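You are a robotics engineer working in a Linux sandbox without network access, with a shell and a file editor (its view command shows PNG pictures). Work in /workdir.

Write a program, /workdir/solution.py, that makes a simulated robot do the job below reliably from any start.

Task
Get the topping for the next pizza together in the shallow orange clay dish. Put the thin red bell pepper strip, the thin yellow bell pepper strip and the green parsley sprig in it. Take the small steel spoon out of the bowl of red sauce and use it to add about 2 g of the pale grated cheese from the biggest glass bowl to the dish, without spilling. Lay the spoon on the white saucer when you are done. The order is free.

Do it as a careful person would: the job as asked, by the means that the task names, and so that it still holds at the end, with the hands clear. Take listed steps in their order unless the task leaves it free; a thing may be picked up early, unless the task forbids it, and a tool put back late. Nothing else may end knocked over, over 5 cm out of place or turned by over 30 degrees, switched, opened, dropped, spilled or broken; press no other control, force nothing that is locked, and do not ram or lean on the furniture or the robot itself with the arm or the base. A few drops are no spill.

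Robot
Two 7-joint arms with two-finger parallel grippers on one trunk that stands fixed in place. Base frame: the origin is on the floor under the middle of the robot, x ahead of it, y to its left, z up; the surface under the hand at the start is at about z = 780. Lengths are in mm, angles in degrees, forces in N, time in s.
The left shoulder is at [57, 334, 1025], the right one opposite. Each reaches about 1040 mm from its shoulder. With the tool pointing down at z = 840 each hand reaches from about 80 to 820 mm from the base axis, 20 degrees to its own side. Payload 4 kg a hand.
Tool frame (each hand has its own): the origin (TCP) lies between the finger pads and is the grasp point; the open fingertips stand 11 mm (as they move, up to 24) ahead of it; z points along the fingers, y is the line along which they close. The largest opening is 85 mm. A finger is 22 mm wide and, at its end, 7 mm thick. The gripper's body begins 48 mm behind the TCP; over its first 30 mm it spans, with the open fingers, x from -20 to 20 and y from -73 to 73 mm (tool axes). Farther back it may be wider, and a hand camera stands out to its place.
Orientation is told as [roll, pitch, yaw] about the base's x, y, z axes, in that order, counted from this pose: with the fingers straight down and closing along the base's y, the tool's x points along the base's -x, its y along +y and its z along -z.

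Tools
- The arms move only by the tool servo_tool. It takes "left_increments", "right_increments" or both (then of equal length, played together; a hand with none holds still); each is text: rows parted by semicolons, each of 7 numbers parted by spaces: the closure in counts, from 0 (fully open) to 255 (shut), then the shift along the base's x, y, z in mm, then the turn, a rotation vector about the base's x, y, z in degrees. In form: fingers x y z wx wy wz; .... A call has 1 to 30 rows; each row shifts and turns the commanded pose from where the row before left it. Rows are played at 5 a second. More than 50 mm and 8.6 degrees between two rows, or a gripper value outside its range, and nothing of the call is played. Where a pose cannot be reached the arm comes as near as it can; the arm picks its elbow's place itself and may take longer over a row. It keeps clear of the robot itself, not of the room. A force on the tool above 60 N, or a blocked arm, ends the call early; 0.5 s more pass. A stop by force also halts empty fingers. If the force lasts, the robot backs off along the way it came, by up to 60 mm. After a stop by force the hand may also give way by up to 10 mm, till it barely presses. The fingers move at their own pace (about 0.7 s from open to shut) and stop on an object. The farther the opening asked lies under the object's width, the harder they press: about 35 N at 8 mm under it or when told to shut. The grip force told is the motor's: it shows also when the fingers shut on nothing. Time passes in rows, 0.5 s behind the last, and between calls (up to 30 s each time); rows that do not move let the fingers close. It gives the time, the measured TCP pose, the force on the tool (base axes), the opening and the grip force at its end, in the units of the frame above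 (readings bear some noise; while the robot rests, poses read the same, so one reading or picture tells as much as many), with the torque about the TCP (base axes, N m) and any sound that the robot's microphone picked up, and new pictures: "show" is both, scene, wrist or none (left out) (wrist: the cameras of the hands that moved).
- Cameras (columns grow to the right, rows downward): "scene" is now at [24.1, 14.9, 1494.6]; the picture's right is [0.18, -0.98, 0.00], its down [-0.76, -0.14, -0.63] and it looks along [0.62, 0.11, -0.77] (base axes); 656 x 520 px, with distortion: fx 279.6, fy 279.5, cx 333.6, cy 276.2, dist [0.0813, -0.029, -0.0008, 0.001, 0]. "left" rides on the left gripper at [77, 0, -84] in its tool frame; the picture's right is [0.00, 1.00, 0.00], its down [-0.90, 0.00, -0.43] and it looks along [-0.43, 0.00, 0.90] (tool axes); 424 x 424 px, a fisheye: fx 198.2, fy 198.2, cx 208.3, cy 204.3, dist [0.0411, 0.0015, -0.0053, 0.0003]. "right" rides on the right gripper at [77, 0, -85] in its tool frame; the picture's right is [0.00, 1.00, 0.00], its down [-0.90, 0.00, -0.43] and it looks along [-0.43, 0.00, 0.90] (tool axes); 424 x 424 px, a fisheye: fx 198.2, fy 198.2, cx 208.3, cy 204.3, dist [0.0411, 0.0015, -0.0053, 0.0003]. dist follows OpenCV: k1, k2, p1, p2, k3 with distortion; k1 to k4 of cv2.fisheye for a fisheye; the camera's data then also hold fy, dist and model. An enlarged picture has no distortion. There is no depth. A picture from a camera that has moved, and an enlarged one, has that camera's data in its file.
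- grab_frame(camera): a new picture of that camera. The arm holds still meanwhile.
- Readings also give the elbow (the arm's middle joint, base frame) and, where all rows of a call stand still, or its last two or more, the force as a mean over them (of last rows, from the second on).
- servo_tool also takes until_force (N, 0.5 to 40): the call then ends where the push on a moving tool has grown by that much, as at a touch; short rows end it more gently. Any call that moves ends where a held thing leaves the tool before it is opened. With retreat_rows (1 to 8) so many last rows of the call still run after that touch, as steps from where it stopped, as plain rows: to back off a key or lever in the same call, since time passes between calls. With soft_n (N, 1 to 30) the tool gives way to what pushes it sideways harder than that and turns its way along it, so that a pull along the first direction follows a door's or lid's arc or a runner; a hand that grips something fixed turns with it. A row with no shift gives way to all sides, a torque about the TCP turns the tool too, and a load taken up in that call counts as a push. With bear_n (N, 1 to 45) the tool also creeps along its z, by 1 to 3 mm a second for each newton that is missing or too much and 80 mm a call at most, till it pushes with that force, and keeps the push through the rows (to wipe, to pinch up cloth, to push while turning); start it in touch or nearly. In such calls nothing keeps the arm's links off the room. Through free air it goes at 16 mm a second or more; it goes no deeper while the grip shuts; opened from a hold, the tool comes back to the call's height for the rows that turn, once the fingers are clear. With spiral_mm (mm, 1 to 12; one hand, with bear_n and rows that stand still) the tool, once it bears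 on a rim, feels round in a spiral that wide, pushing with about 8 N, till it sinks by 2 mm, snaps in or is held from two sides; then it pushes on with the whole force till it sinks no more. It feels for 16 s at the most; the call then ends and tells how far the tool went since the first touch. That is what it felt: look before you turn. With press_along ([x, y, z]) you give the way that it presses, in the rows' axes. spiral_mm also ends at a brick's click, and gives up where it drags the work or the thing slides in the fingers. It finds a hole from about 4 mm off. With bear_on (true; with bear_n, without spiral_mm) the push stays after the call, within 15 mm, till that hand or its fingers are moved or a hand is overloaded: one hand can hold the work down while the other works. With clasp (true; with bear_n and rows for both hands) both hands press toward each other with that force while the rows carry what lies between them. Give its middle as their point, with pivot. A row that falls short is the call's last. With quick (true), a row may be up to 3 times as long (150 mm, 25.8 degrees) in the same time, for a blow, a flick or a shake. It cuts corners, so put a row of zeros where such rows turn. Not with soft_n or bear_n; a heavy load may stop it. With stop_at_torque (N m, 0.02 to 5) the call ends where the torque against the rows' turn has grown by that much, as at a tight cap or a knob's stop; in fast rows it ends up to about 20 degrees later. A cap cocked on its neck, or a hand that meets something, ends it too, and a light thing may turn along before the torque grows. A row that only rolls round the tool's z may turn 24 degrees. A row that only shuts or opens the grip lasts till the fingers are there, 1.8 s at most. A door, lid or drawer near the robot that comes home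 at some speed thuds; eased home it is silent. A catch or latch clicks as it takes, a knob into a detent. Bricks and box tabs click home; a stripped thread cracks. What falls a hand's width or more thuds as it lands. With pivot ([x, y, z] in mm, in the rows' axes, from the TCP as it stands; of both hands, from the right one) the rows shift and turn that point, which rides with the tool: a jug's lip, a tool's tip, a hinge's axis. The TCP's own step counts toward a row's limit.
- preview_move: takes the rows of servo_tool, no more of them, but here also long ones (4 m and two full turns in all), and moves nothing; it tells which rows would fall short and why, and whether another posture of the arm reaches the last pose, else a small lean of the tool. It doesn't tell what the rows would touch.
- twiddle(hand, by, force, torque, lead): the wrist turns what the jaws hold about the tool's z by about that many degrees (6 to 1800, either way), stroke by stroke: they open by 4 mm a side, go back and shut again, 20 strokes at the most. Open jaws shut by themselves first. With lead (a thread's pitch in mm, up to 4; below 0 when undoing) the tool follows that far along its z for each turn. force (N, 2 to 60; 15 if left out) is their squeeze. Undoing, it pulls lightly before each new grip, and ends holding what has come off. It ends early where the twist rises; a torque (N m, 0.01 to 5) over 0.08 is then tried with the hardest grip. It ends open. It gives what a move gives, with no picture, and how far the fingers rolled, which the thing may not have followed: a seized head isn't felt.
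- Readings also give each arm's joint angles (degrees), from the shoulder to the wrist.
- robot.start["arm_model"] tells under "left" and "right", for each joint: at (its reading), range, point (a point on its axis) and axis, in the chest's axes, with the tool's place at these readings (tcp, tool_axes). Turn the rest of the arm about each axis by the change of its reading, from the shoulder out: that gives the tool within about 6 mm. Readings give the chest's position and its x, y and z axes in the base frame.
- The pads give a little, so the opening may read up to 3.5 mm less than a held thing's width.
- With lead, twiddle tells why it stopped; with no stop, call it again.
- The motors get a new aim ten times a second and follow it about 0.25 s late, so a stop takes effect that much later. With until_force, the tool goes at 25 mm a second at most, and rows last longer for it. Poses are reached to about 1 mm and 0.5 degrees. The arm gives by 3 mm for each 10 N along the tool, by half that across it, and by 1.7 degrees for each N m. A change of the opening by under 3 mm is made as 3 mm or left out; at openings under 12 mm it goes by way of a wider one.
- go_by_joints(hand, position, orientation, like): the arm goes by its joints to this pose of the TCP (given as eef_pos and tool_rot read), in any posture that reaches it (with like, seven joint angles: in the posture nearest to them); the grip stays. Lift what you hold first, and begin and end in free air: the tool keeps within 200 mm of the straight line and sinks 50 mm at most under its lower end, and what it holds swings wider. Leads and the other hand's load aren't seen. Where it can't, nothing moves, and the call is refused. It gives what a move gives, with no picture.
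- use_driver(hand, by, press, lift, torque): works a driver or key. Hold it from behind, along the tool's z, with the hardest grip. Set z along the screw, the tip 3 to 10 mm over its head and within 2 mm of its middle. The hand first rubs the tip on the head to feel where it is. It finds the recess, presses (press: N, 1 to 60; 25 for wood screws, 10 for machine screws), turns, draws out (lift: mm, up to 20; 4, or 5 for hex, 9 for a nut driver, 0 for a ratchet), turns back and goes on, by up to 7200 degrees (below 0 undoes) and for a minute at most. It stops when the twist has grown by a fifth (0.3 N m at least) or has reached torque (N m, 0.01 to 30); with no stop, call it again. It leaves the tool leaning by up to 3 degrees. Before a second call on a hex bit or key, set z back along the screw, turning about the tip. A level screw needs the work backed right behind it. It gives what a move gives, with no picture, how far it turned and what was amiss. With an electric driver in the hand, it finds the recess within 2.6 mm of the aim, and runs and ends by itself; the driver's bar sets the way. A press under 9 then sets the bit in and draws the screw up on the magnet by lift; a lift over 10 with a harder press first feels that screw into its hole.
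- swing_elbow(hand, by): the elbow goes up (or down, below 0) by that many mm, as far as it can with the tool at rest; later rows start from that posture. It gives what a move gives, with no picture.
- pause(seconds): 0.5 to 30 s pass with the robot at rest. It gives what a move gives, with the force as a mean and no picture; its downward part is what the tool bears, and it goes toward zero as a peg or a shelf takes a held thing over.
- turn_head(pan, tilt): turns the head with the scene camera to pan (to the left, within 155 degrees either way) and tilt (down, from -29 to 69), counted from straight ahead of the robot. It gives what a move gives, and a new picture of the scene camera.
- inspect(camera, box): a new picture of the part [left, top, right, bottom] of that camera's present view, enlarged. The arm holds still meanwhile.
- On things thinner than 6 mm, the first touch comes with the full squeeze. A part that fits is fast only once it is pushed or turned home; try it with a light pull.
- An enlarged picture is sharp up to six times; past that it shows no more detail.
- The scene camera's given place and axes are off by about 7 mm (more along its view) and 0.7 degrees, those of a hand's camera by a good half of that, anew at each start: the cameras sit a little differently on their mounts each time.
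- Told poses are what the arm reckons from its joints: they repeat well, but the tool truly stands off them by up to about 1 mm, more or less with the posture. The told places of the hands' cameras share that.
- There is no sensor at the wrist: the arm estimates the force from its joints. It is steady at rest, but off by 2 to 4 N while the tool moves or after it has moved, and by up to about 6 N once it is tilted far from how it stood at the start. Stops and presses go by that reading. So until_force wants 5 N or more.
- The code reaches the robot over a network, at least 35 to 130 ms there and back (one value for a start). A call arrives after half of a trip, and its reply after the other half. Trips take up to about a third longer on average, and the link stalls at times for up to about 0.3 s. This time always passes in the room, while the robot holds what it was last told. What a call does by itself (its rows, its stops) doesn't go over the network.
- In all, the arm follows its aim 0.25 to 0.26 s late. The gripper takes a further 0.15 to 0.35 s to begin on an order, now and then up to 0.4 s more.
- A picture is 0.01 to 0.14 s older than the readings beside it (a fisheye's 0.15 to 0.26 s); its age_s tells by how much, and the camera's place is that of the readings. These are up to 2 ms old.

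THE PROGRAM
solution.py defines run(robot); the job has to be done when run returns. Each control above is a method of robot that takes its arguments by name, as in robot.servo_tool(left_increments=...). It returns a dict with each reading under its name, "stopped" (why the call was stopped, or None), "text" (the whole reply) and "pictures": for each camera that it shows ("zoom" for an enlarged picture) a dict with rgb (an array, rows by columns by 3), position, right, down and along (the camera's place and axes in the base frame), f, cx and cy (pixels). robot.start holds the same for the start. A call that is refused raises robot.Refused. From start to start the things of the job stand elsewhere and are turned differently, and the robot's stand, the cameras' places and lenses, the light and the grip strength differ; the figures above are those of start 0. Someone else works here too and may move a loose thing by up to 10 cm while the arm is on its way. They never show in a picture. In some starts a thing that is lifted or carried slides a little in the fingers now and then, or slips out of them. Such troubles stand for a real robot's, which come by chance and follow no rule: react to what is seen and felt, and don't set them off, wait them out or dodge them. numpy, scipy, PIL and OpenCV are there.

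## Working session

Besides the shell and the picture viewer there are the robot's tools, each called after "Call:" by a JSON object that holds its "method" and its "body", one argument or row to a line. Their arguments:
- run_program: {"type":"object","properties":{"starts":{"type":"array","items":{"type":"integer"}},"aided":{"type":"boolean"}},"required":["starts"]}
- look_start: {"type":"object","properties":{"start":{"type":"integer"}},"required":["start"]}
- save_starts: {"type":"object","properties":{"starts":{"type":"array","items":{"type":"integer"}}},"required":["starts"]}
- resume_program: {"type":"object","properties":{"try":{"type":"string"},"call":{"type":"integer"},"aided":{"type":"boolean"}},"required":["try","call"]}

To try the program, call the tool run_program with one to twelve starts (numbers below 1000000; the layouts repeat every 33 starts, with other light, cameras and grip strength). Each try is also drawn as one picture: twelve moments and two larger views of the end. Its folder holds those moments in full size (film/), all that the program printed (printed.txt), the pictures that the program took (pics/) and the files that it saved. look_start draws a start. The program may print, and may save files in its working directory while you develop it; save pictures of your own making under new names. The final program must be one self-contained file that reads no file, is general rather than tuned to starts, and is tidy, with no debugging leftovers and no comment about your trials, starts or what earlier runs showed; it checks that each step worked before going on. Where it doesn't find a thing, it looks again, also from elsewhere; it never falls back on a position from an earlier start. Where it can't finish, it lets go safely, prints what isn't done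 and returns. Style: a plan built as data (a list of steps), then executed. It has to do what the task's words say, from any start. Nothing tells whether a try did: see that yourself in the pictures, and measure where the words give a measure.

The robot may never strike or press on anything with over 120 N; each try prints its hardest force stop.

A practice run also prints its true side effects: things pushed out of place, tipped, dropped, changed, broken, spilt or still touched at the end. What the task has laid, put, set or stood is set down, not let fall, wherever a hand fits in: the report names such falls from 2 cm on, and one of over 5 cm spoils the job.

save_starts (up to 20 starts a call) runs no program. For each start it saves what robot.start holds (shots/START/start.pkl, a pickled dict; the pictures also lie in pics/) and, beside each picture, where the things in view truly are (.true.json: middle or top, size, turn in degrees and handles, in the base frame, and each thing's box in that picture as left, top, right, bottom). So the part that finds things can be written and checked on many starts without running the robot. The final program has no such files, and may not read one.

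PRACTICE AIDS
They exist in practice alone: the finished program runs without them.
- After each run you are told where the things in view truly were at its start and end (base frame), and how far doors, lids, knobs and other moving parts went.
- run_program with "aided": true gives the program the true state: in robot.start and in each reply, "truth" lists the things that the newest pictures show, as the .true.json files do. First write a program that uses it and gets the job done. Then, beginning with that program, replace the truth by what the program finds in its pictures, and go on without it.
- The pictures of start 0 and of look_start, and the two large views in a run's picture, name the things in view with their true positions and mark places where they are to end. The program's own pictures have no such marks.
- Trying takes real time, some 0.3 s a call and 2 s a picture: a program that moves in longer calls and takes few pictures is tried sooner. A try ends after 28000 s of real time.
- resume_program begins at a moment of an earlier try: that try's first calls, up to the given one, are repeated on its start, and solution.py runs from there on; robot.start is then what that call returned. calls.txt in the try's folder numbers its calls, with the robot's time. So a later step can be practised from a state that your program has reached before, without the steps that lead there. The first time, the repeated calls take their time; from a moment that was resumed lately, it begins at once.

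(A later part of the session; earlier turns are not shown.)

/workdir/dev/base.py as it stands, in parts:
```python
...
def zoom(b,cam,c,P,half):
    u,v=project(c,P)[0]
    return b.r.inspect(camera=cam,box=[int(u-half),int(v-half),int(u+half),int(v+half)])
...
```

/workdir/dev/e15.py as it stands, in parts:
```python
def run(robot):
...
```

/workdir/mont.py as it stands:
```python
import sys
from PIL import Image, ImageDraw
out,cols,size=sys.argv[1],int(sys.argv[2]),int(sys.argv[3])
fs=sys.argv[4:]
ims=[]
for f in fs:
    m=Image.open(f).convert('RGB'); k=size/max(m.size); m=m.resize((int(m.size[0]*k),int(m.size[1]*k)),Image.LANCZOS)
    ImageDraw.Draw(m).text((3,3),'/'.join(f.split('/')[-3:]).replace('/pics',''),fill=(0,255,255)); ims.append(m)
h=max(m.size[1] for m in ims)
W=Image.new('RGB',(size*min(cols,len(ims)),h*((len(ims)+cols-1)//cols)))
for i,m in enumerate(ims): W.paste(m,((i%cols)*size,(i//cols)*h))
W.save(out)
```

Call:
{"method": "run_program", "body": {
  "starts": [4,5,6,7,8,9],
  "aided": true
}}

```text
start 4: the program ran to its end; ended at 82 s after 39 calls; force stops 0; side effects: sauce spoon is still touched; picture: runs/018_start4/film.png
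truly, at the start (base frame, mm): clay dish middle [640.0, -140.0, 793.0], turned -90.0 degrees; bell pepper strip middle [440.0, -44.0, 782.0], turned 68.0 degrees; parsley sprig middle [513.0, -439.0, 784.0], turned 106.0 degrees; small spoon middle [568.0, -324.0, 806.0], turned 126.0 degrees; grated cheese bowl middle [579.0, 46.0, 807.0], turned -93.0 degrees; saucer top [535.0, 317.0, 784.0], turned -4.0 degrees; pizza sauce bowl middle [580.0, -340.0, 799.0], turned 90.0 degrees; sweetcorn bowl middle [755.0, -306.0, 799.0], turned -90.0 degrees; saucer middle [535.0, 317.0, 788.0], turned -4.0 degrees; diced tomato bowl middle [771.0, -228.0, 799.0], turned -90.0 degrees; bread slice middle [826.0, -476.0, 813.0]; bread slice middle [844.0, -458.0, 800.0]; serving board middle [864.0, -444.0, 788.0], turned -61.0 degrees; olive bowl middle [878.0, -255.0, 803.0], turned -90.0 degrees
truly, at the end (base frame, mm): bell pepper strip middle [664.0, 93.0, 782.0], turned 116.0 degrees; clay dish middle [640.0, -140.0, 793.0], turned -90.0 degrees; bell pepper strip middle [440.0, -44.0, 782.0], turned 68.0 degrees; parsley sprig middle [513.0, -439.0, 784.0], turned 106.0 degrees; small spoon middle [584.0, 49.0, 888.0], turned 86.0 degrees; grated cheese bowl middle [579.0, 46.0, 807.0], turned -93.0 degrees; saucer top [535.0, 317.0, 784.0], turned -4.0 degrees; saucer middle [535.0, 317.0, 788.0], turned -4.0 degrees; chilli flake bowl middle [823.0, 18.0, 795.0], turned -90.0 degrees; oregano bowl middle [885.0, -23.0, 795.0], turned -90.0 degrees; pizza sauce bowl middle [580.0, -340.0, 799.0], turned 90.0 degrees; pizza seasoning bowl middle [880.0, -85.0, 795.0], turned -90.0 degrees; diced tomato bowl middle [771.0, -228.0, 799.0], turned -90.0 degrees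; pan support middle [903.0, 366.0, 883.0], turned -90.0 degrees; melted butter bowl middle [987.0, 136.0, 802.0], turned -90.0 degrees; basting brush middle [1016.0, 166.0, 831.0], turned 44.0 degrees
grip t 21.6 [546.8, -292.3, 840.8] [-0.1, 30.0, 126.0] F [0.1, 0.0, -0.9] w 6.4 gf 32.4 J [43, 60, -21, 59, 27, 36, -14]
pre t 28.1 [587.0, 138.6, 967.0] [-0.2, 9.1, 85.0] F [-0.4, 0.2, -1.1] w 6.4 gf 31.8 J [-7, 44, -46, 70, 22, 74, 61]
settled t 29.9 [586.8, 138.9, 967.6] [-0.2, 9.1, 85.2] F [0.1, 0.4, -0.2] w 6.4 gf 32.0 J [3, 38, -22, 70, 5, 71, 72]
deep t 33.7 [582.3, 85.4, 862.5] [-0.1, 26.2, 85.0] F [1.4, 0.4, 0.2] w 6.4 gf 31.4 J [-6, 49, -32, 82, -3, 49, 81]
SCOOP 0 810 16 6 w 6.4
dumped t 49.8 [656.4, -43.4, 947.7] [0.0, 8.9, 94.9] F [1.2, 0.3, 0.5] w 6.4 gf 31.5 J [26, 60, -10, 28, 2, 88, 54]
pre t 51.8 [586.1, 138.3, 966.7] [0.0, 9.0, 84.9] F [1.2, -1.2, -1.4] w 6.4 gf 31.3 J [7, 37, -16, 70, 1, 71, 76]
settled t 51.8 [586.1, 138.3, 966.7] [0.0, 9.0, 84.9] F [1.2, -1.2, -1.4] w 6.4 gf 31.3 J [7, 37, -16, 70, 1, 71, 76]
deep t 56.1 [581.8, 85.7, 865.0] [-0.3, 25.9, 85.0] F [1.9, 1.2, 0.3] w 6.4 gf 32.2 J [-2, 46, -25, 82, -10, 50, 86]
SCOOP 1 812 22 4 w 6.4
dumped t 72.3 [623.1, -42.5, 946.8] [-0.1, 8.9, 85.2] F [1.4, 0.3, 0.6] w 2.8 gf 27.3 J [26, 54, -11, 40, 1, 82, 62]
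pre t 74.3 [586.5, 137.5, 965.6] [0.1, 9.0, 85.3] F [1.0, 0.5, -0.8] w 2.8 gf 27.9 J [9, 37, -12, 70, -2, 71, 77]
settled t 74.3 [586.5, 137.5, 965.6] [0.1, 9.0, 85.3] F [1.0, 0.5, -0.8] w 2.8 gf 27.9 J [9, 37, -12, 70, -2, 71, 77]
deep t 78.2 [582.5, 84.5, 859.7] [-0.2, 26.2, 84.6] F [0.6, 1.0, -0.7] w 2.8 gf 27.9 J [-2, 47, -23, 82, -12, 50, 88]
SCOOP 2 807 16 6 w 2.8

start 5: the program ran to its end; ended at 231 s after 89 calls; force stops 0; side effects: spilled 5 ml or g; sauce spoon is still touched; something was spilt; picture: runs/018_start5/film.png
truly, at the start (base frame, mm): clay dish middle [528.0, -110.0, 793.0], turned -91.0 degrees; bell pepper strip middle [363.0, -85.0, 782.0], turned 178.0 degrees; parsley sprig middle [320.0, -266.0, 784.0], turned -150.0 degrees; small spoon middle [468.0, -274.0, 806.0], turned 126.0 degrees; grated cheese bowl middle [546.0, 86.0, 807.0], turned 39.0 degrees; saucer top [408.0, 289.0, 784.0], turned 77.0 degrees; pizza sauce bowl middle [480.0, -290.0, 799.0], turned 90.0 degrees; sweetcorn bowl middle [655.0, -256.0, 799.0], turned -90.0 degrees; diced tomato bowl middle [671.0, -178.0, 799.0], turned -90.0 degrees; saucer middle [408.0, 289.0, 788.0], turned 77.0 degrees; bread slice middle [726.0, -426.0, 813.0]; olive bowl middle [778.0, -205.0, 803.0], turned -90.0 degrees; bread slice middle [744.0, -408.0, 800.0]; serving board middle [764.0, -394.0, 788.0], turned -61.0 degrees; chilli flake bowl middle [723.0, 68.0, 795.0], turned -90.0 degrees
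truly, at the end (base frame, mm): clay dish middle [528.0, -110.0, 793.0], turned -91.0 degrees; bell pepper strip middle [363.0, -85.0, 782.0], turned 178.0 degrees; parsley sprig middle [320.0, -266.0, 784.0], turned -150.0 degrees; small spoon middle [446.0, -134.0, 900.0], turned 65.0 degrees; grated cheese bowl middle [546.0, 86.0, 807.0], turned 39.0 degrees; saucer top [408.0, 289.0, 784.0], turned 77.0 degrees; pizza sauce bowl middle [480.0, -290.0, 799.0], turned 90.0 degrees; diced tomato bowl middle [671.0, -178.0, 799.0], turned -90.0 degrees; sweetcorn bowl middle [655.0, -256.0, 799.0], turned -90.0 degrees; chilli flake bowl middle [723.0, 68.0, 795.0], turned -90.0 degrees; olive bowl middle [778.0, -205.0, 803.0], turned -90.0 degrees; pizza seasoning bowl middle [780.0, -35.0, 795.0], turned -90.0 degrees; oregano bowl middle [785.0, 27.0, 795.0], turned -90.0 degrees; bread slice middle [726.0, -426.0, 813.0]; bread slice middle [744.0, -408.0, 800.0]; serving board middle [764.0, -394.0, 788.0], turned -61.0 degrees
t 106.4 [554.1, 177.3, 967.3] [0.0, 9.1, 84.7] F [-0.2, -0.1, -1.9] w 6.4 gf 26.7 J [8, 31, -6, 80, -7, 68, 85]
settled t 106.4 [554.1, 177.3, 967.3] [0.0, 9.1, 84.7] F [-0.2, -0.1, -1.9] w 6.4 gf 26.7 J [8, 31, -6, 80, -7, 68, 85]
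deep t 111.7 [549.8, 125.0, 862.6] [0.2, 25.9, 85.1] F [0.1, 0.4, -1.2] w 6.4 gf 27.0 J [-3, 42, -18, 91, -19, 48, 97]
SCOOP 3 810 16 3 w 6.4
dumped t 129.4 [385.7, -42.8, 947.2] [0.2, 8.8, 64.9] F [-0.6, 0.3, -1.3] w 6.4 gf 27.4 J [35, 29, -14, 88, -2, 60, 70]
pre t 132.5 [553.4, 177.7, 966.6] [-0.2, 9.1, 84.9] F [-0.9, -0.7, -1.4] w 6.4 gf 27.1 J [8, 31, -5, 81, -7, 67, 85]
settled t 132.5 [553.4, 177.7, 966.6] [-0.2, 9.1, 84.9] F [-0.9, -0.7, -1.4] w 6.4 gf 27.1 J [8, 31, -5, 81, -7, 67, 85]
deep t 137.8 [549.9, 125.1, 862.7] [0.1, 26.0, 85.2] F [-0.1, 0.2, -0.6] w 6.4 gf 27.1 J [-3, 42, -18, 91, -19, 48, 97]
SCOOP 4 810 16 3 w 6.4
dumped t 155.8 [386.4, 98.2, 945.7] [-0.3, 8.9, 64.7] F [-1.2, 0.4, -0.5] w 6.4 gf 27.7 J [11, 20, -22, 105, -2, 55, 84]
pre t 157.8 [554.7, 178.1, 967.4] [0.3, 9.2, 85.2] F [-0.7, 1.1, -1.1] w 6.4 gf 27.6 J [4, 32, -12, 80, -3, 68, 81]
settled t 157.8 [554.7, 178.1, 967.4] [0.3, 9.2, 85.2] F [-0.7, 1.1, -1.1] w 6.4 gf 27.6 J [4, 32, -12, 80, -3, 68, 81]
deep t 163.1 [549.5, 125.1, 862.0] [-0.1, 25.7, 84.9] F [-0.5, -0.4, -0.4] w 6.4 gf 27.4 J [-6, 42, -24, 91, -13, 47, 93]
SCOOP 5 810 16 3 w 6.4
dumped t 179.9 [386.4, 167.6, 947.2] [0.1, 8.6, 64.9] F [-0.6, 0.8, -0.7] w 6.4 gf 27.3 J [-5, 18, -30, 109, 0, 56, 91]
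pre t 181.8 [552.8, 179.0, 965.9] [0.1, 9.4, 85.3] F [-1.1, 0.5, -0.3] w 6.4 gf 27.1 J [-2, 33, -22, 80, 3, 67, 77]
settled t 181.8 [552.8, 179.0, 965.9] [0.1, 9.4, 85.3] F [-1.1, 0.5, -0.3] w 6.4 gf 27.1 J [-2, 33, -22, 80, 3, 67, 77]
deep t 186.6 [549.6, 125.0, 859.0] [-0.2, 25.9, 84.7] F [0.4, 0.2, -1.5] w 6.4 gf 27.6 J [-11, 45, -32, 91, -5, 46, 87]
SCOOP 6 807 16 6 w 6.4
dumped t 204.0 [385.7, 237.5, 947.1] [0.2, 9.2, 65.3] F [-0.1, -0.3, -1.5] w 6.4 gf 27.0 J [-26, 18, -42, 111, 4, 57, 98]
pre t 206.0 [554.3, 178.4, 966.3] [-0.1, 8.7, 84.6] F [-0.6, 1.1, -1.7] w 6.4 gf 27.2 J [-7, 35, -32, 79, 10, 68, 72]
settled t 207.6 [554.4, 178.7, 966.5] [-0.1, 8.8, 84.5] F [0.2, 0.3, -1.8] w 6.4 gf 27.2 J [4, 32, -13, 80, -2, 68, 82]
deep t 213.0 [550.0, 125.3, 863.0] [-0.1, 26.4, 85.1] F [0.3, -0.2, -1.9] w 6.4 gf 26.7 J [-7, 43, -25, 91, -13, 47, 93]
SCOOP 7 810 16 3 w 6.4
dumped t 231.1 [456.5, -112.8, 947.1] [-0.2, 8.6, 64.9] F [0.4, 0.6, -0.7] w 6.4 gf 26.6 J [37, 42, -15, 65, 2, 70, 67]

start 6: the program ran to its end; ended at 116 s after 48 calls; force stops 0; side effects: sauce spoon is still touched; picture: runs/018_start6/film.png
truly, at the start (base frame, mm): bell pepper strip middle [412.0, 222.0, 782.0], turned 74.0 degrees; clay dish middle [473.0, -159.0, 793.0], turned 18.0 degrees; bell pepper strip middle [399.0, 124.0, 782.0], turned -156.0 degrees; parsley sprig middle [379.0, -381.0, 784.0], turned 146.0 degrees; small spoon middle [518.0, -324.0, 806.0], turned 126.0 degrees; grated cheese bowl middle [593.0, 35.0, 807.0], turned 43.0 degrees; saucer top [570.0, 236.0, 784.0], turned 135.0 degrees; pizza sauce bowl middle [530.0, -340.0, 799.0], turned 90.0 degrees; saucer middle [570.0, 236.0, 788.0], turned 135.0 degrees; sweetcorn bowl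 middle [705.0, -306.0, 799.0], turned -90.0 degrees; diced tomato bowl middle [721.0, -228.0, 799.0], turned -90.0 degrees; olive bowl middle [828.0, -255.0, 803.0], turned -90.0 degrees; chilli flake bowl middle [773.0, 18.0, 795.0], turned -90.0 degrees; bread slice middle [776.0, -476.0, 813.0]; pizza seasoning bowl middle [830.0, -85.0, 795.0], turned -90.0 degrees
truly, at the end (base frame, mm): bell pepper strip middle [412.0, 222.0, 782.0], turned 74.0 degrees; clay dish middle [473.0, -159.0, 793.0], turned 18.0 degrees; bell pepper strip middle [399.0, 124.0, 782.0], turned -156.0 degrees; parsley sprig middle [379.0, -381.0, 784.0], turned 146.0 degrees; small spoon middle [599.0, 39.0, 887.0], turned 86.0 degrees; grated cheese bowl middle [593.0, 35.0, 807.0], turned 43.0 degrees; saucer top [570.0, 236.0, 784.0], turned 135.0 degrees; saucer middle [570.0, 236.0, 788.0], turned 135.0 degrees; chilli flake bowl middle [773.0, 18.0, 795.0], turned -90.0 degrees; oregano bowl middle [835.0, -23.0, 795.0], turned -90.0 degrees; pizza seasoning bowl middle [830.0, -85.0, 795.0], turned -90.0 degrees; pizza sauce bowl middle [530.0, -340.0, 799.0], turned 90.0 degrees; diced tomato bowl middle [721.0, -228.0, 799.0], turned -90.0 degrees; melted butter bowl middle [937.0, 136.0, 802.0], turned -90.0 degrees; basting brush middle [966.0, 166.0, 831.0], turned 44.0 degrees; pan support middle [853.0, 366.0, 883.0], turned -90.0 degrees
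grip t 24.1 [496.5, -292.1, 840.3] [0.4, 29.9, 126.2] F [1.3, -0.1, 0.4] w 6.5 gf 27.9 J [46, 56, -20, 68, 31, 31, -22]
pre t 31.1 [600.7, 127.1, 967.5] [-0.1, 8.9, 85.0] F [1.1, 0.3, -0.6] w 6.5 gf 27.5 J [-5, 46, -46, 65, 24, 76, 60]
settled t 33.9 [601.1, 126.9, 967.5] [-0.2, 9.0, 84.7] F [-0.4, 0.5, 0.4] w 6.5 gf 27.9 J [14, 39, -3, 66, -7, 73, 81]
deep t 38.7 [596.4, 74.0, 864.4] [0.0, 25.8, 85.1] F [1.6, 0.3, 0.7] w 6.5 gf 27.5 J [5, 47, -14, 78, -19, 53, 92]
SCOOP 0 812 22 4 w 6.5
dumped t 55.6 [524.0, -63.8, 947.2] [-0.1, 9.0, 75.1] F [0.3, 0.1, 0.4] w 6.5 gf 28.4 J [33, 43, -6, 62, -4, 71, 69]
pre t 57.7 [599.5, 126.7, 966.9] [0.4, 9.2, 85.1] F [0.2, -0.8, -0.3] w 6.5 gf 27.3 J [14, 39, -4, 66, -7, 74, 80]
settled t 57.7 [599.5, 126.7, 966.9] [0.4, 9.2, 85.1] F [0.2, -0.8, -0.3] w 6.5 gf 27.3 J [14, 39, -4, 66, -7, 74, 80]
deep t 63.2 [596.9, 74.3, 861.7] [0.1, 25.9, 85.0] F [1.3, -0.6, -0.2] w 6.5 gf 27.4 J [5, 47, -14, 78, -20, 53, 92]
SCOOP 1 810 16 3 w 6.5
dumped t 80.2 [489.4, -70.7, 947.4] [-0.3, 8.6, 64.7] F [0.5, -0.6, 0.1] w 6.5 gf 27.9 J [34, 41, -10, 66, -2, 71, 75]
pre t 82.5 [601.1, 127.7, 967.2] [-0.1, 9.3, 85.2] F [1.1, -1.2, -1.0] w 6.5 gf 27.2 J [13, 39, -4, 66, -7, 73, 80]
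settled t 82.5 [601.1, 127.7, 967.2] [-0.1, 9.3, 85.2] F [1.1, -1.2, -1.0] w 6.5 gf 27.2 J [13, 39, -4, 66, -7, 73, 80]
deep t 86.4 [596.5, 75.0, 862.7] [-0.1, 26.2, 85.0] F [1.8, -0.1, 1.0] w 6.5 gf 26.8 J [4, 47, -16, 78, -18, 53, 92]
SCOOP 2 810 16 6 w 6.5
dumped t 103.5 [436.4, 29.2, 947.2] [-0.3, 9.0, 65.1] F [0.3, -0.2, 0.9] w 2.9 gf 23.6 J [22, 29, -17, 90, -1, 60, 79]
pre t 106.3 [599.4, 125.7, 966.3] [0.3, 9.1, 84.7] F [1.4, -1.3, 1.1] w 2.9 gf 23.9 J [11, 39, -9, 66, -3, 73, 78]
settled t 106.3 [599.4, 125.7, 966.3] [0.3, 9.1, 84.7] F [1.4, -1.3, 1.1] w 2.9 gf 23.9 J [11, 39, -9, 66, -3, 73, 78]
deep t 111.2 [596.6, 73.5, 860.7] [-0.4, 25.6, 84.8] F [2.1, 0.6, -0.1] w 2.9 gf 23.9 J [2, 48, -19, 78, -14, 52, 89]
SCOOP 3 807 16 6 w 2.9

start 7: the program ran to its end; ended at 224 s after 89 calls; force stops 0; side effects: spilled 3 ml or g; sauce spoon is still touched; something was spilt; picture: runs/018_start7/film.png
truly, at the start (base frame, mm): clay dish middle [640.0, -40.0, 793.0], turned -90.0 degrees; small spoon middle [568.0, -224.0, 806.0], turned 126.0 degrees; grated cheese bowl middle [667.0, 147.0, 807.0], turned -51.0 degrees; saucer top [473.0, 367.0, 784.0], turned 12.0 degrees; saucer middle [473.0, 367.0, 788.0], turned 12.0 degrees; pizza sauce bowl middle [580.0, -240.0, 799.0], turned 90.0 degrees
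truly, at the end (base frame, mm): bell pepper strip middle [495.0, -19.0, 782.0], turned -26.0 degrees; clay dish middle [640.0, -40.0, 793.0], turned -90.0 degrees; bell pepper strip middle [424.0, 53.0, 782.0], turned 34.0 degrees; small spoon middle [477.0, 217.0, 900.0], turned 65.0 degrees; grated cheese bowl middle [667.0, 147.0, 807.0], turned -51.0 degrees; saucer top [473.0, 367.0, 784.0], turned 12.0 degrees; saucer middle [473.0, 367.0, 788.0], turned 12.0 degrees; chilli flake bowl middle [823.0, 118.0, 795.0], turned -90.0 degrees; pizza sauce bowl middle [580.0, -240.0, 799.0], turned 90.0 degrees
5, 966.4] [0.1, 9.1, 104.7] F [-0.5, -1.6, 0.1] w 6.5 gf 44.4 J [-2, 41, -14, 64, 0, 73, 67]
settled t 101.8 [643.0, 235.5, 966.4] [0.1, 9.1, 104.7] F [-0.5, -1.6, 0.1] w 6.5 gf 44.4 J [-2, 41, -14, 64, 0, 73, 67]
deep t 105.8 [656.2, 184.4, 859.7] [0.2, 25.9, 105.0] F [-0.8, -0.1, 0.3] w 6.5 gf 43.5 J [-12, 49, -24, 78, -8, 48, 77]
SCOOP 3 807 16 6 w 6.5
dumped t 124.8 [485.3, -41.8, 945.4] [0.0, 9.3, 65.1] F [-0.1, 0.6, -0.3] w 6.5 gf 43.9 J [23, 40, -26, 71, 8, 68, 70]
pre t 127.5 [644.3, 236.0, 967.2] [-0.3, 8.9, 104.8] F [-0.7, -1.3, -0.6] w 6.5 gf 43.6 J [-2, 40, -14, 64, 1, 72, 67]
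settled t 127.5 [644.3, 236.0, 967.2] [-0.3, 8.9, 104.8] F [-0.7, -1.3, -0.6] w 6.5 gf 43.6 J [-2, 40, -14, 64, 1, 72, 67]
deep t 133.6 [657.3, 185.2, 861.7] [0.1, 26.1, 105.3] F [-0.2, -1.1, 0.1] w 6.5 gf 43.9 J [-12, 49, -25, 78, -9, 48, 77]
SCOOP 4 810 16 3 w 6.5
dumped t 152.2 [487.3, 28.9, 947.2] [-0.2, 9.1, 64.7] F [-0.8, -1.2, -0.1] w 6.5 gf 44.0 J [13, 36, -29, 80, 8, 66, 75]
pre t 154.6 [642.5, 236.5, 966.2] [0.2, 9.0, 105.1] F [-1.9, -1.8, -0.6] w 6.5 gf 43.8 J [-4, 41, -17, 64, 3, 73, 65]
settled t 154.6 [642.5, 236.5, 966.2] [0.2, 9.0, 105.1] F [-1.9, -1.8, -0.6] w 6.5 gf 43.8 J [-4, 41, -17, 64, 3, 73, 65]
deep t 158.9 [656.7, 184.4, 865.0] [-0.2, 26.5, 104.9] F [1.2, -0.7, -0.8] w 6.5 gf 43.9 J [-14, 49, -28, 78, -6, 47, 75]
SCOOP 5 812 22 4 w 6.5
dumped t 176.5 [485.5, 97.2, 947.7] [0.0, 8.8, 64.9] F [-1.0, -0.2, -1.1] w 6.5 gf 44.2 J [1, 34, -35, 87, 11, 64, 79]
pre t 178.6 [643.2, 236.8, 966.0] [-0.3, 9.1, 105.2] F [-0.3, -2.5, -1.0] w 6.5 gf 43.8 J [-6, 41, -23, 65, 7, 72, 62]
settled t 178.6 [643.2, 236.8, 966.0] [-0.3, 9.1, 105.2] F [-0.3, -2.5, -1.0] w 6.5 gf 43.8 J [-6, 41, -23, 65, 7, 72, 62]
deep t 182.6 [655.5, 184.8, 859.6] [0.2, 26.2, 105.2] F [0.2, -1.4, -0.8] w 6.5 gf 43.7 J [-16, 51, -32, 78, 0, 47, 71]
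SCOOP 6 807 16 6 w 6.5
dumped t 200.2 [486.8, 167.5, 947.4] [0.0, 8.5, 64.9] F [-1.1, -0.7, -0.6] w 6.5 gf 44.1 J [-12, 33, -43, 91, 15, 64, 83]
pre t 202.2 [643.0, 236.9, 966.1] [0.2, 9.2, 104.9] F [-1.4, -1.6, -0.4] w 6.5 gf 44.1 J [-9, 43, -29, 64, 12, 73, 60]
settled t 202.2 [643.0, 236.9, 966.1] [0.2, 9.2, 104.9] F [-1.4, -1.6, -0.4] w 6.5 gf 44.1 J [-9, 43, -29, 64, 12, 73, 60]
deep t 206.3 [656.4, 184.1, 859.4] [0.3, 25.9, 105.0] F [1.6, -0.3, -0.8] w 6.5 gf 43.4 J [-18, 52, -37, 77, 6, 48, 66]
SCOOP 7 807 16 6 w 6.5
dumped t 223.8 [486.7, 238.0, 946.9] [0.1, 8.9, 65.4] F [0.4, -0.1, -2.0] w 6.5 gf 44.2 J [-27, 35, -52, 93, 20, 66, 86]

start 8: the program ran to its end; ended at 221 s after 89 calls; force stops 0; side effects: spilled 5 ml or g; sauce spoon is still touched; something was spilt; picture: runs/018_start8/film.png
truly, at the start (base frame, mm): bell pepper strip middle [462.0, 123.0, 782.0], turned -152.0 degrees; clay dish middle [496.0, -144.0, 793.0], turned 6.0 degrees; parsley sprig middle [363.0, -53.0, 784.0], turned 71.0 degrees; small spoon middle [518.0, -324.0, 806.0], turned 126.0 degrees; grated cheese bowl middle [575.0, 112.0, 807.0], turned -38.0 degrees; saucer top [532.0, 389.0, 784.0], turned 142.0 degrees; pizza sauce bowl middle [530.0, -340.0, 799.0], turned 90.0 degrees; sweetcorn bowl middle [705.0, -306.0, 799.0], turned -90.0 degrees; diced tomato bowl middle [721.0, -228.0, 799.0], turned -90.0 degrees; saucer middle [532.0, 389.0, 788.0], turned 142.0 degrees; olive bowl middle [828.0, -255.0, 803.0], turned -90.0 degrees; bread slice middle [776.0, -476.0, 813.0]; chilli flake bowl middle [773.0, 18.0, 795.0], turned -90.0 degrees; bread slice middle [794.0, -458.0, 800.0]; serving board middle [814.0, -444.0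, 788.0], turned -61.0 degrees
truly, at the end (base frame, mm): bell pepper strip middle [462.0, 123.0, 782.0], turned -152.0 degrees; clay dish middle [496.0, -144.0, 793.0], turned 6.0 degrees; bell pepper strip middle [605.0, -266.0, 782.0], turned 79.0 degrees; parsley sprig middle [363.0, -53.0, 784.0], turned 71.0 degrees; small spoon middle [496.0, 77.0, 900.0], turned 65.0 degrees; grated cheese bowl middle [575.0, 112.0, 807.0], turned -38.0 degrees; saucer top [532.0, 389.0, 784.0], turned 142.0 degrees; chilli flake bowl middle [773.0, 18.0, 795.0], turned -90.0 degrees; pizza sauce bowl middle [530.0, -340.0, 799.0], turned 90.0 degrees; saucer middle [532.0, 389.0, 788.0], turned 142.0 degrees; oregano bowl middle [835.0, -23.0, 795.0], turned -90.0 degrees; pizza seasoning bowl middle [830.0, -85.0, 795.0], turned -90.0 degrees; diced tomato bowl middle [721.0, -228.0, 799.0], turned -90.0 degrees; bread slice middle [776.0, -476.0, 813.0]; sweetcorn bowl middle [705.0, -306.0, 799.0], turned -90.0 degrees; pan support middle [853.0, 366.0, 883.0], turned -90.0 degrees
8, 96, 4, 59, 82]
pre t 101.3 [582.8, 203.5, 967.4] [-0.1, 9.1, 84.6] F [1.0, 2.2, -0.1] w 6.4 gf 38.6 J [-2, 36, -19, 74, 2, 70, 81]
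settled t 101.3 [582.8, 203.5, 967.4] [-0.1, 9.1, 84.6] F [1.0, 2.2, -0.1] w 6.4 gf 38.6 J [-2, 36, -19, 74, 2, 70, 81]
deep t 106.6 [578.5, 149.7, 861.9] [0.1, 26.1, 85.1] F [1.3, 4.1, 0.6] w 6.4 gf 38.6 J [-12, 47, -29, 85, -7, 51, 90]
SCOOP 3 810 16 3 w 6.4
dumped t 122.6 [436.3, 168.4, 946.8] [0.1, 9.0, 65.1] F [1.7, 0.8, 0.9] w 6.4 gf 38.7 J [-8, 24, -34, 100, 5, 59, 89]
pre t 124.2 [583.5, 203.8, 966.2] [-0.3, 9.2, 85.0] F [0.4, 1.1, 0.7] w 6.4 gf 38.8 J [-6, 36, -25, 74, 6, 70, 78]
settled t 124.2 [583.5, 203.8, 966.2] [-0.3, 9.2, 85.0] F [0.4, 1.1, 0.7] w 6.4 gf 38.8 J [-6, 36, -25, 74, 6, 70, 78]
deep t 130.3 [579.0, 152.0, 862.3] [-0.2, 26.1, 84.9] F [-0.4, 1.5, 1.5] w 6.4 gf 39.7 J [-15, 48, -34, 85, -2, 51, 87]
SCOOP 4 810 16 3 w 6.4
dumped t 146.9 [435.5, 238.2, 946.4] [-0.1, 9.4, 64.9] F [1.0, 2.9, 0.1] w 6.4 gf 39.0 J [-24, 25, -42, 103, 8, 60, 95]
pre t 148.7 [582.4, 204.3, 966.5] [-0.1, 8.9, 85.0] F [1.4, 1.0, 0.4] w 6.4 gf 38.5 J [-9, 38, -32, 74, 11, 71, 74]
settled t 148.7 [582.4, 204.3, 966.5] [-0.1, 8.9, 85.0] F [1.4, 1.0, 0.4] w 6.4 gf 38.5 J [-9, 38, -32, 74, 11, 71, 74]
deep t 154.2 [578.6, 151.3, 863.2] [-0.2, 26.2, 84.8] F [1.2, 1.5, 0.1] w 6.4 gf 39.2 J [-18, 50, -40, 85, 5, 51, 82]
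SCOOP 5 810 16 3 w 6.4
dumped t 170.9 [436.8, 308.4, 946.9] [0.0, 8.9, 64.9] F [1.8, 1.7, 1.8] w 6.4 gf 38.7 J [-39, 27, -51, 103, 14, 62, 99]
pre t 172.8 [582.8, 202.8, 966.2] [0.3, 9.0, 85.1] F [0.3, 1.7, 1.1] w 6.4 gf 38.9 J [-12, 40, -40, 74, 16, 72, 71]
settled t 172.8 [582.8, 202.8, 966.2] [0.3, 9.0, 85.1] F [0.3, 1.7, 1.1] w 6.4 gf 38.9 J [-12, 40, -40, 74, 16, 72, 71]
deep t 176.9 [578.6, 151.9, 863.3] [-0.4, 26.2, 84.9] F [0.0, 2.5, 2.0] w 6.4 gf 38.9 J [-20, 52, -46, 85, 11, 51, 77]
SCOOP 6 810 16 6 w 6.4
dumped t 195.2 [420.4, 384.2, 947.9] [0.1, 9.0, 74.4] F [0.2, 0.6, 1.8] w 6.4 gf 38.9 J [-58, 30, -61, 105, 19, 64, 96]
pre t 198.0 [582.3, 205.4, 967.2] [-0.3, 9.2, 85.3] F [-0.1, 1.5, 1.3] w 6.4 gf 38.5 J [-17, 42, -48, 74, 22, 73, 66]
settled t 200.1 [581.1, 205.6, 967.3] [-0.3, 9.4, 85.1] F [0.9, 3.0, 1.5] w 6.4 gf 39.0 J [-5, 36, -22, 75, 4, 70, 80]
deep t 203.9 [578.5, 151.4, 863.1] [0.1, 26.1, 85.2] F [0.6, 1.3, -0.7] w 6.4 gf 38.9 J [-13, 47, -32, 85, -4, 51, 88]
SCOOP 7 810 16 6 w 6.4
dumped t 220.4 [506.3, 98.7, 947.1] [-0.2, 8.9, 64.8] F [0.1, 1.8, 1.6] w 6.4 gf 38.5 J [3, 35, -32, 83, 9, 66, 82]

start 9: the program crashed; ended at 22 s after 15 calls; force stops 0; side effects: none; picture: runs/018_start9/film.png
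truly, at the start (base frame, mm): bell pepper strip middle [416.0, 318.0, 782.0], turned 20.0 degrees; clay dish middle [640.0, -40.0, 793.0], turned -90.0 degrees; parsley sprig middle [632.0, 78.0, 784.0], turned 127.0 degrees; small spoon middle [568.0, -224.0, 806.0], turned 126.0 degrees; grated cheese bowl middle [607.0, 231.0, 807.0], turned -141.0 degrees; saucer top [543.0, 392.0, 784.0], turned 3.0 degrees; saucer middle [543.0, 392.0, 788.0], turned 3.0 degrees; pizza sauce bowl middle [580.0, -240.0, 799.0], turned 90.0 degrees; sweetcorn bowl middle [755.0, -206.0, 799.0], turned -90.0 degrees; diced tomato bowl middle [771.0, -128.0, 799.0], turned -90.0 degrees
truly, at the end (base frame, mm): bell pepper strip middle [416.0, 318.0, 782.0], turned 20.0 degrees; clay dish middle [640.0, -40.0, 793.0], turned -90.0 degrees; bell pepper strip middle [604.0, -151.0, 782.0], turned -23.0 degrees; parsley sprig middle [632.0, 78.0, 784.0], turned 127.0 degrees; small spoon middle [567.0, -218.0, 808.0], turned 125.0 degrees; grated cheese bowl middle [607.0, 231.0, 807.0], turned -141.0 degrees; saucer top [543.0, 392.0, 784.0], turned 3.0 degrees; pizza sauce bowl middle [580.0, -240.0, 799.0], turned 90.0 degrees; sweetcorn bowl middle [755.0, -206.0, 799.0], turned -90.0 degrees; diced tomato bowl middle [771.0, -128.0, 799.0], turned -90.0 degrees; bread slice middle [826.0, -376.0, 813.0]; olive bowl middle [878.0, -155.0, 803.0], turned -90.0 degrees; serving board middle [864.0, -344.0, 788.0], turned -61.0 degrees; bread slice middle [844.0, -358.0, 800.0]; pizza seasoning bowl middle [880.0, 15.0, 795.0], turned -90.0 degrees; chilli flake bowl middle [823.0, 118.0, 795.0], turned -90.0 degrees
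grip t 19.7 [545.6, -192.7, 841.8] [0.2, 30.1, 126.1] F [0.9, 2.1, 0.9] w 6.5 gf 42.8 J [33, 51, -23, 80, 30, 24, -13]
Traceback (most recent call last):
  File "solution.py", line 282, in run
    xgrasp(L,A,T)
    ~~~~~~^^^^^^^
  File "solution.py", line 273, in xgrasp
    A.move(g.shifted(25*UP),step=5); A.move(g.shifted(110*UP),step=15)
                                     ~~~~~~^^^^^^^^^^^^^^^^^^^^^^^^^^^
  File "solution.py", line 206, in move
    raise Setback(f"the {self.side} arm was {stopped}")
<run_path>.Setback: the left arm was stopped in row 3 (left hand): the held thing left the tool; the commanded pose is now the measured one
```

```bash
cd /workdir; grep -h SCOOP runs/018_start[578]/printed.txt | tr '\n' ';'; python3 - <<'EOF'
import glob,json,subprocess
fs=[]
for s in (5,7,8):
    z=sorted(glob.glob(f'/workdir/runs/018_start{s}/pics/*zoom.png'))[3:]
    fs+=z[0::2][:8]+z[1::2][:8]
subprocess.run(['python3','/workdir/mont.py','/tmp/m.png','8','245']+fs)
fs=[]
for s in (4,6):
    z=sorted(glob.glob(f'/workdir/runs/018_start{s}/pics/*zoom.png'))[3:]
    fs+=z
subprocess.run(['python3','/workdir/mont.py','/tmp/m2.png','6','320']+fs)
EOF
```

```text
SCOOP 0 810 16 6 w 6.4;SCOOP 1 812 22 4 w 6.4;SCOOP 2 810 16 3 w 6.4;SCOOP 3 810 16 3 w 6.4;SCOOP 4 810 16 3 w 6.4;SCOOP 5 810 16 3 w 6.4;SCOOP 6 807 16 6 w 6.4;SCOOP 7 810 16 3 w 6.4;SCOOP 0 807 16 6 w 6.5;SCOOP 1 807 16 6 w 6.5;SCOOP 2 810 16 3 w 6.5;SCOOP 3 807 16 6 w 6.5;SCOOP 4 810 16 3 w 6.5;SCOOP 5 812 22 4 w 6.5;SCOOP 6 807 16 6 w 6.5;SCOOP 7 807 16 6 w 6.5;SCOOP 0 812 22 4 w 6.4;SCOOP 1 812 22 4 w 6.4;SCOOP 2 807 16 3 w 6.4;SCOOP 3 810 16 3 w 6.4;SCOOP 4 810 16 3 w 6.4;SCOOP 5 810 16 3 w 6.4;SCOOP 6 810 16 6 w 6.4;SCOOP 7 810 16 6 w 6.4;
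```

View /tmp/m.png

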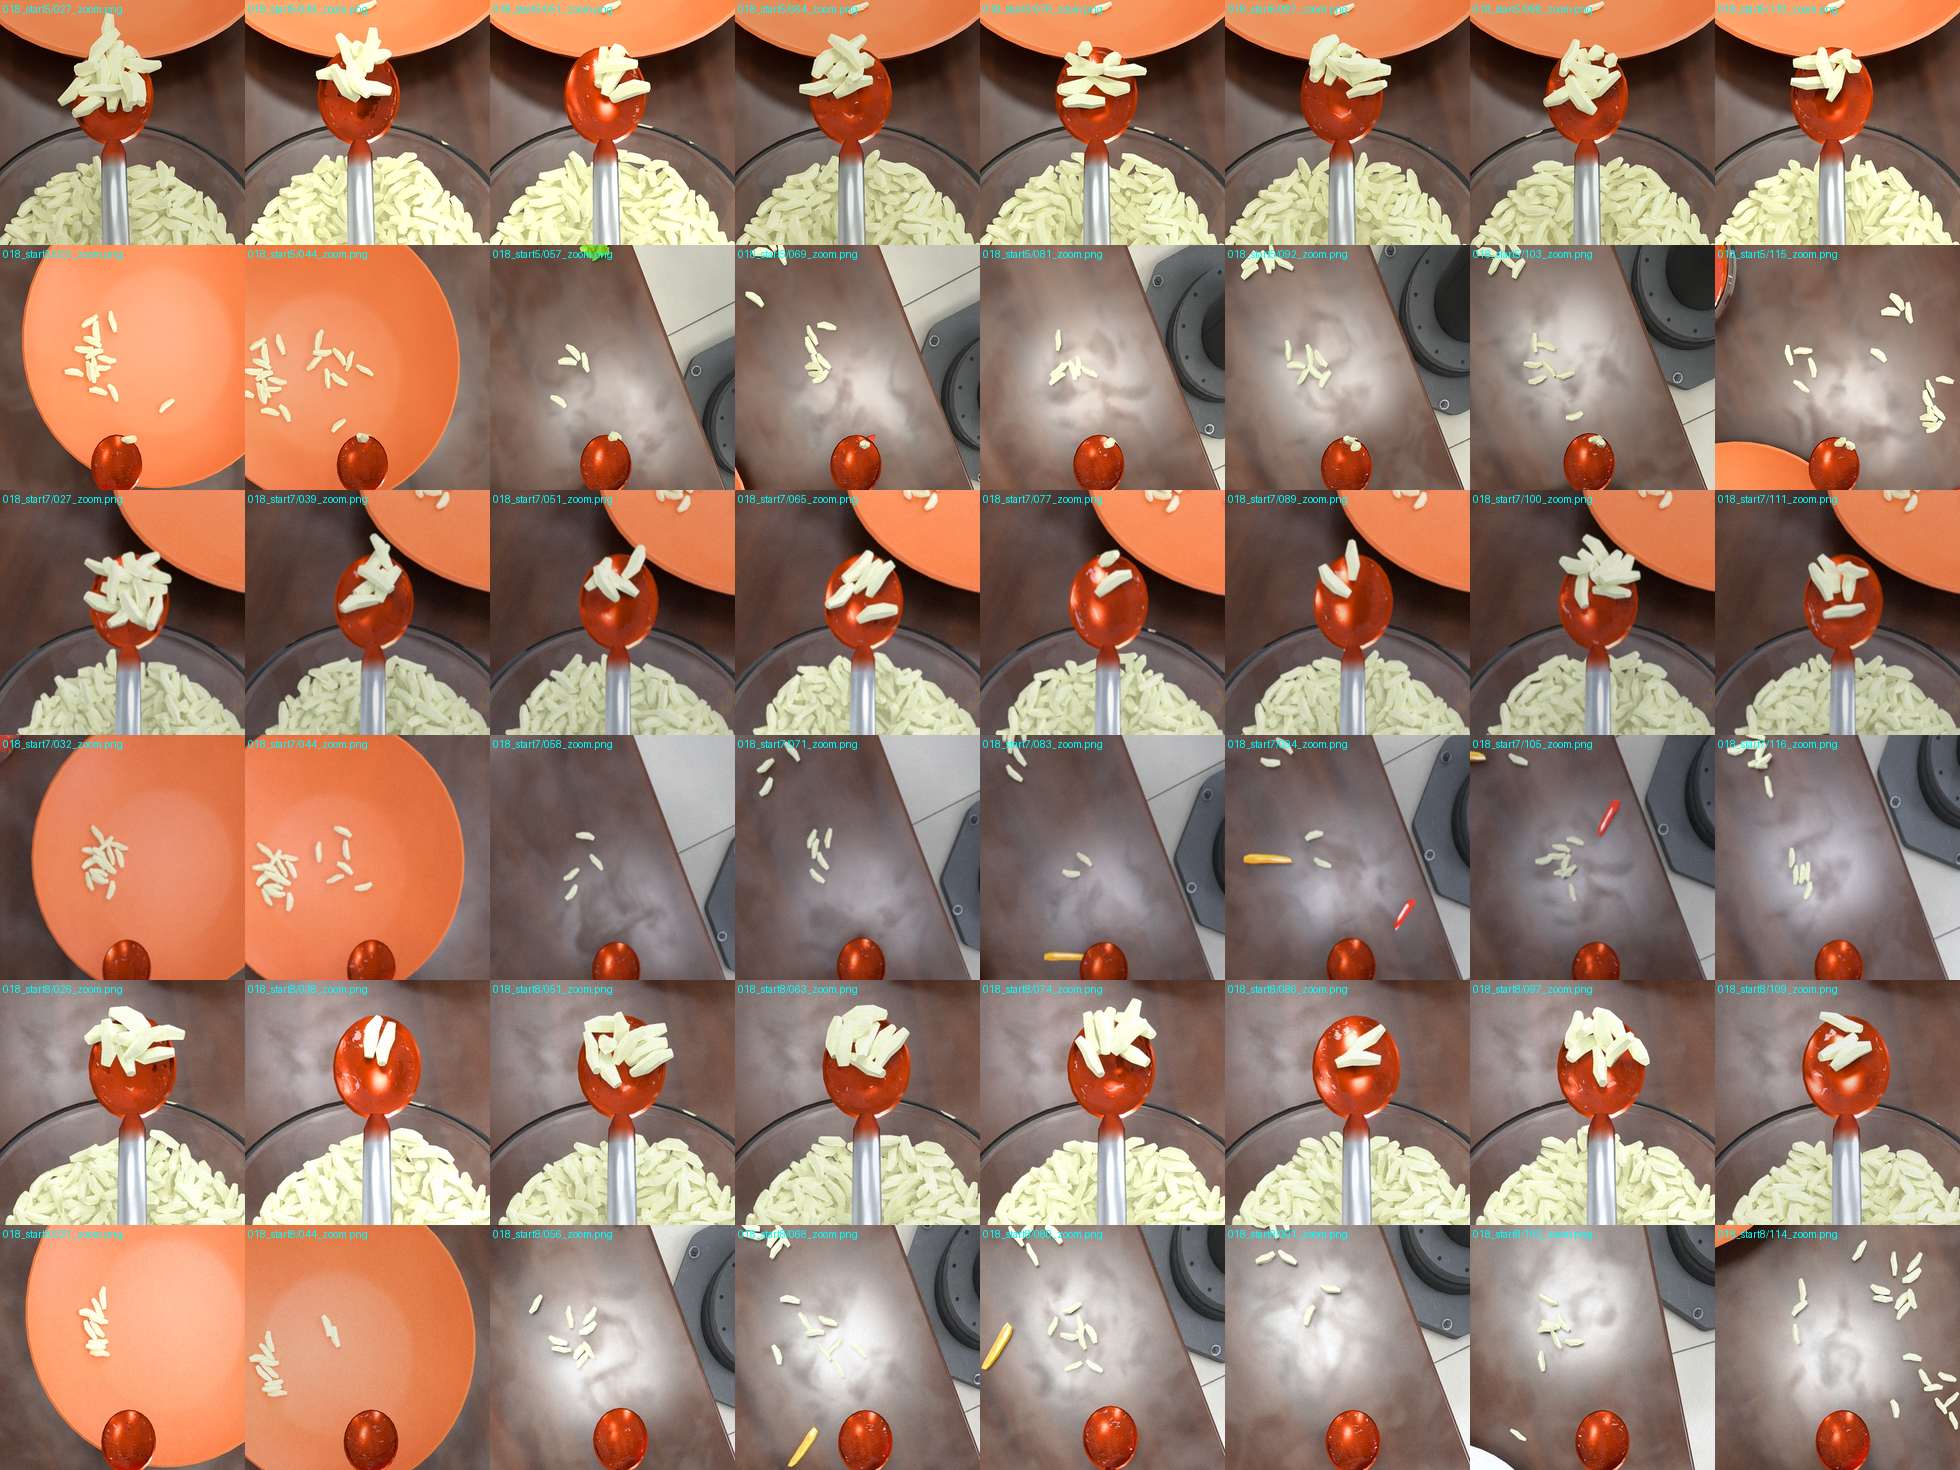

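View /tmp/m2.png

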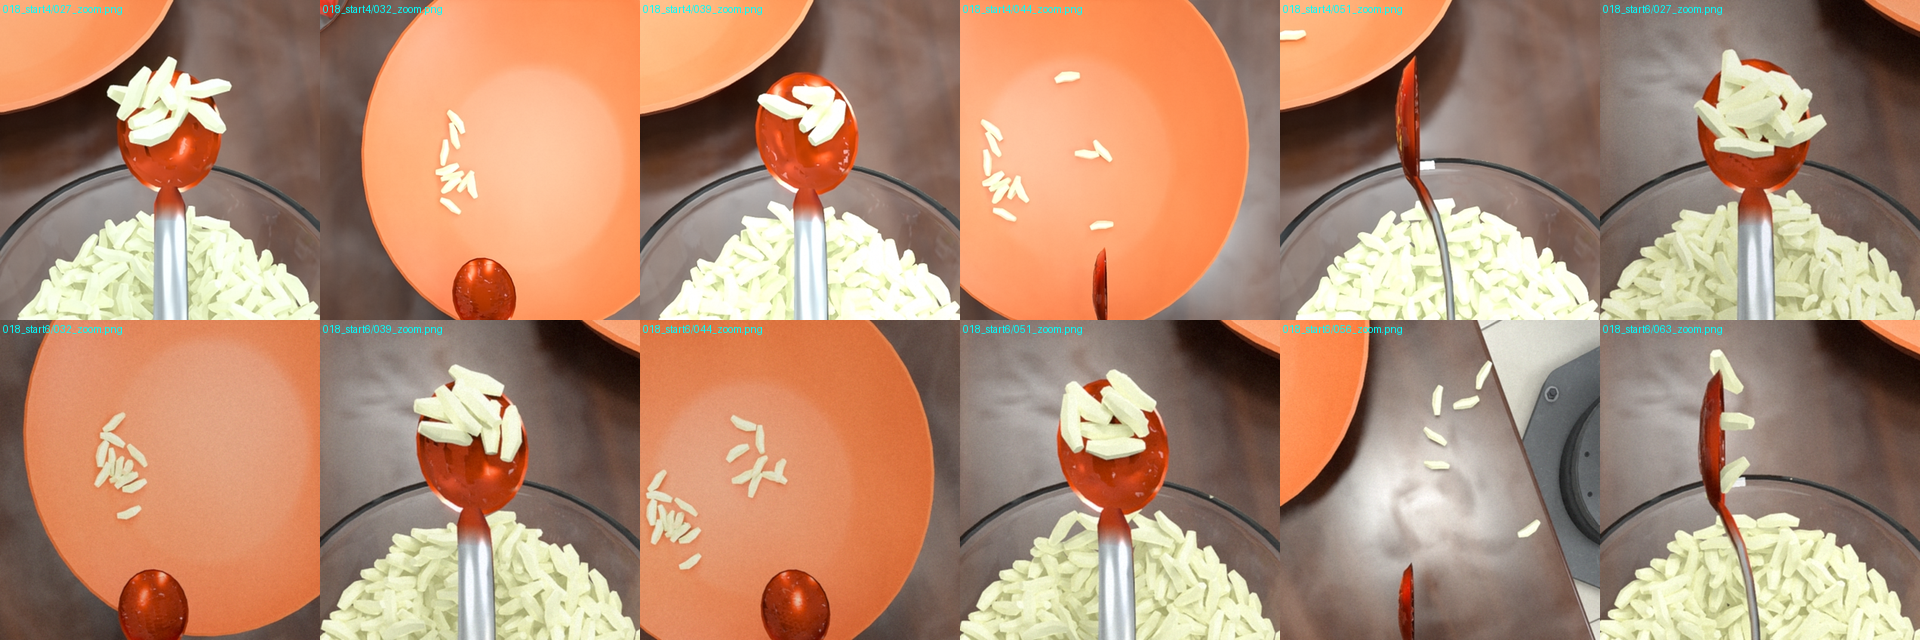

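```bash
cd /workdir; python3 - <<'EOF'
import glob,json,cv2,numpy as np
for run in sorted(glob.glob('runs/01[78]_start*')):
    out=[]
    for f in sorted(glob.glob(run+'/pics/*zoom.png')):
        j=json.load(open(f[:-3]+'json'))
        if not(1000<j['f']<1100): continue
        im=cv2.imread(f).astype(float)
        if im.shape[0]!=424: continue
        b,g,r=im[...,0],im[...,1],im[...,2]
        m=((r>2.6*g+10)&(r>3*b)).astype(np.uint8)
        n,l,s,c=cv2.connectedComponentsWithStats(m[100:300,110:330])
        if n<2: continue
        k=1+np.argmax(s[1:,4]); mk=l==k
        ys=np.nonzero(mk.any(1))[0]; bot=ys.max()
        wid=np.array([np.ptp(np.nonzero(mk[y])[0]) if mk[y].any() else 0 for y in range(200)]); mid=np.array([(np.nonzero(mk[y])[0][[0,-1]].mean()) if mk[y].any() else 0 for y in range(200)])
        out.append('%s:%.1f/%.1f/%d'%(f[-12:-9],110+mid[bot-62:bot-48].mean(),110+mid[bot-14:bot-8].mean(),bot+100))
    print(run[5:],' '.join(out))
EOF
```

```text
017_start1 023:203.1/212.6/299 030:139.4/207.0/299 043:206.9/209.2/299 056:200.2/204.2/299 068:208.4/206.8/299 079:154.2/170.3/292
017_start2 023:216.9/219.6/260 029:213.3/216.0/253 042:242.4/218.3/252 055:213.6/215.8/252 067:215.1/215.2/256 079:213.6/213.2/258 090:213.6/213.8/257 102:213.4/213.6/254
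017_start3 023:223.8/225.8/299 030:227.0/230.5/264 043:225.8/228.5/263 056:222.9/222.9/271 069:223.6/223.4/270 080:170.3/222.2/267 091:180.8/221.5/267 102:165.8/239.3/256
017_start4 023:226.8/228.8/277 030:110.0/237.2/251 043:171.9/188.2/258
017_start5 024:224.5/232.9/299 030:150.9/203.0/266 043:200.9/202.4/277 055:201.1/203.5/279 066:201.4/202.5/279 077:201.7/203.1/279 089:199.7/203.2/268 100:200.0/203.6/269
017_start6 024:216.1/207.8/299 031:204.6/207.8/281 044:202.9/201.9/283 057:153.1/168.8/276
018_start4 027:223.9/225.4/246 039:223.0/232.5/269 051:172.0/187.1/263
018_start5 027:192.5/195.4/272 039:194.1/198.2/270 051:195.3/199.7/269 064:199.2/186.3/276 076:199.3/197.5/273 087:198.8/201.6/270 098:198.8/202.4/269 110:199.6/202.2/271
018_start6 027:202.6/201.2/273 039:202.0/200.8/276 051:205.9/201.7/277 063:149.1/168.4/273
018_start7 027:202.5/223.9/291 039:219.3/223.4/292 051:218.5/222.8/291 065:218.5/222.4/290 077:218.1/222.2/291 089:218.2/222.2/292 100:218.2/222.0/291 111:218.1/222.1/292
018_start8 026:225.7/229.0/256 038:227.8/220.7/237 051:223.8/227.7/256 063:223.6/227.7/256 074:223.2/227.4/255 086:223.6/226.9/258 097:223.2/226.9/256 109:223.3/227.1/257
018_start9 
```

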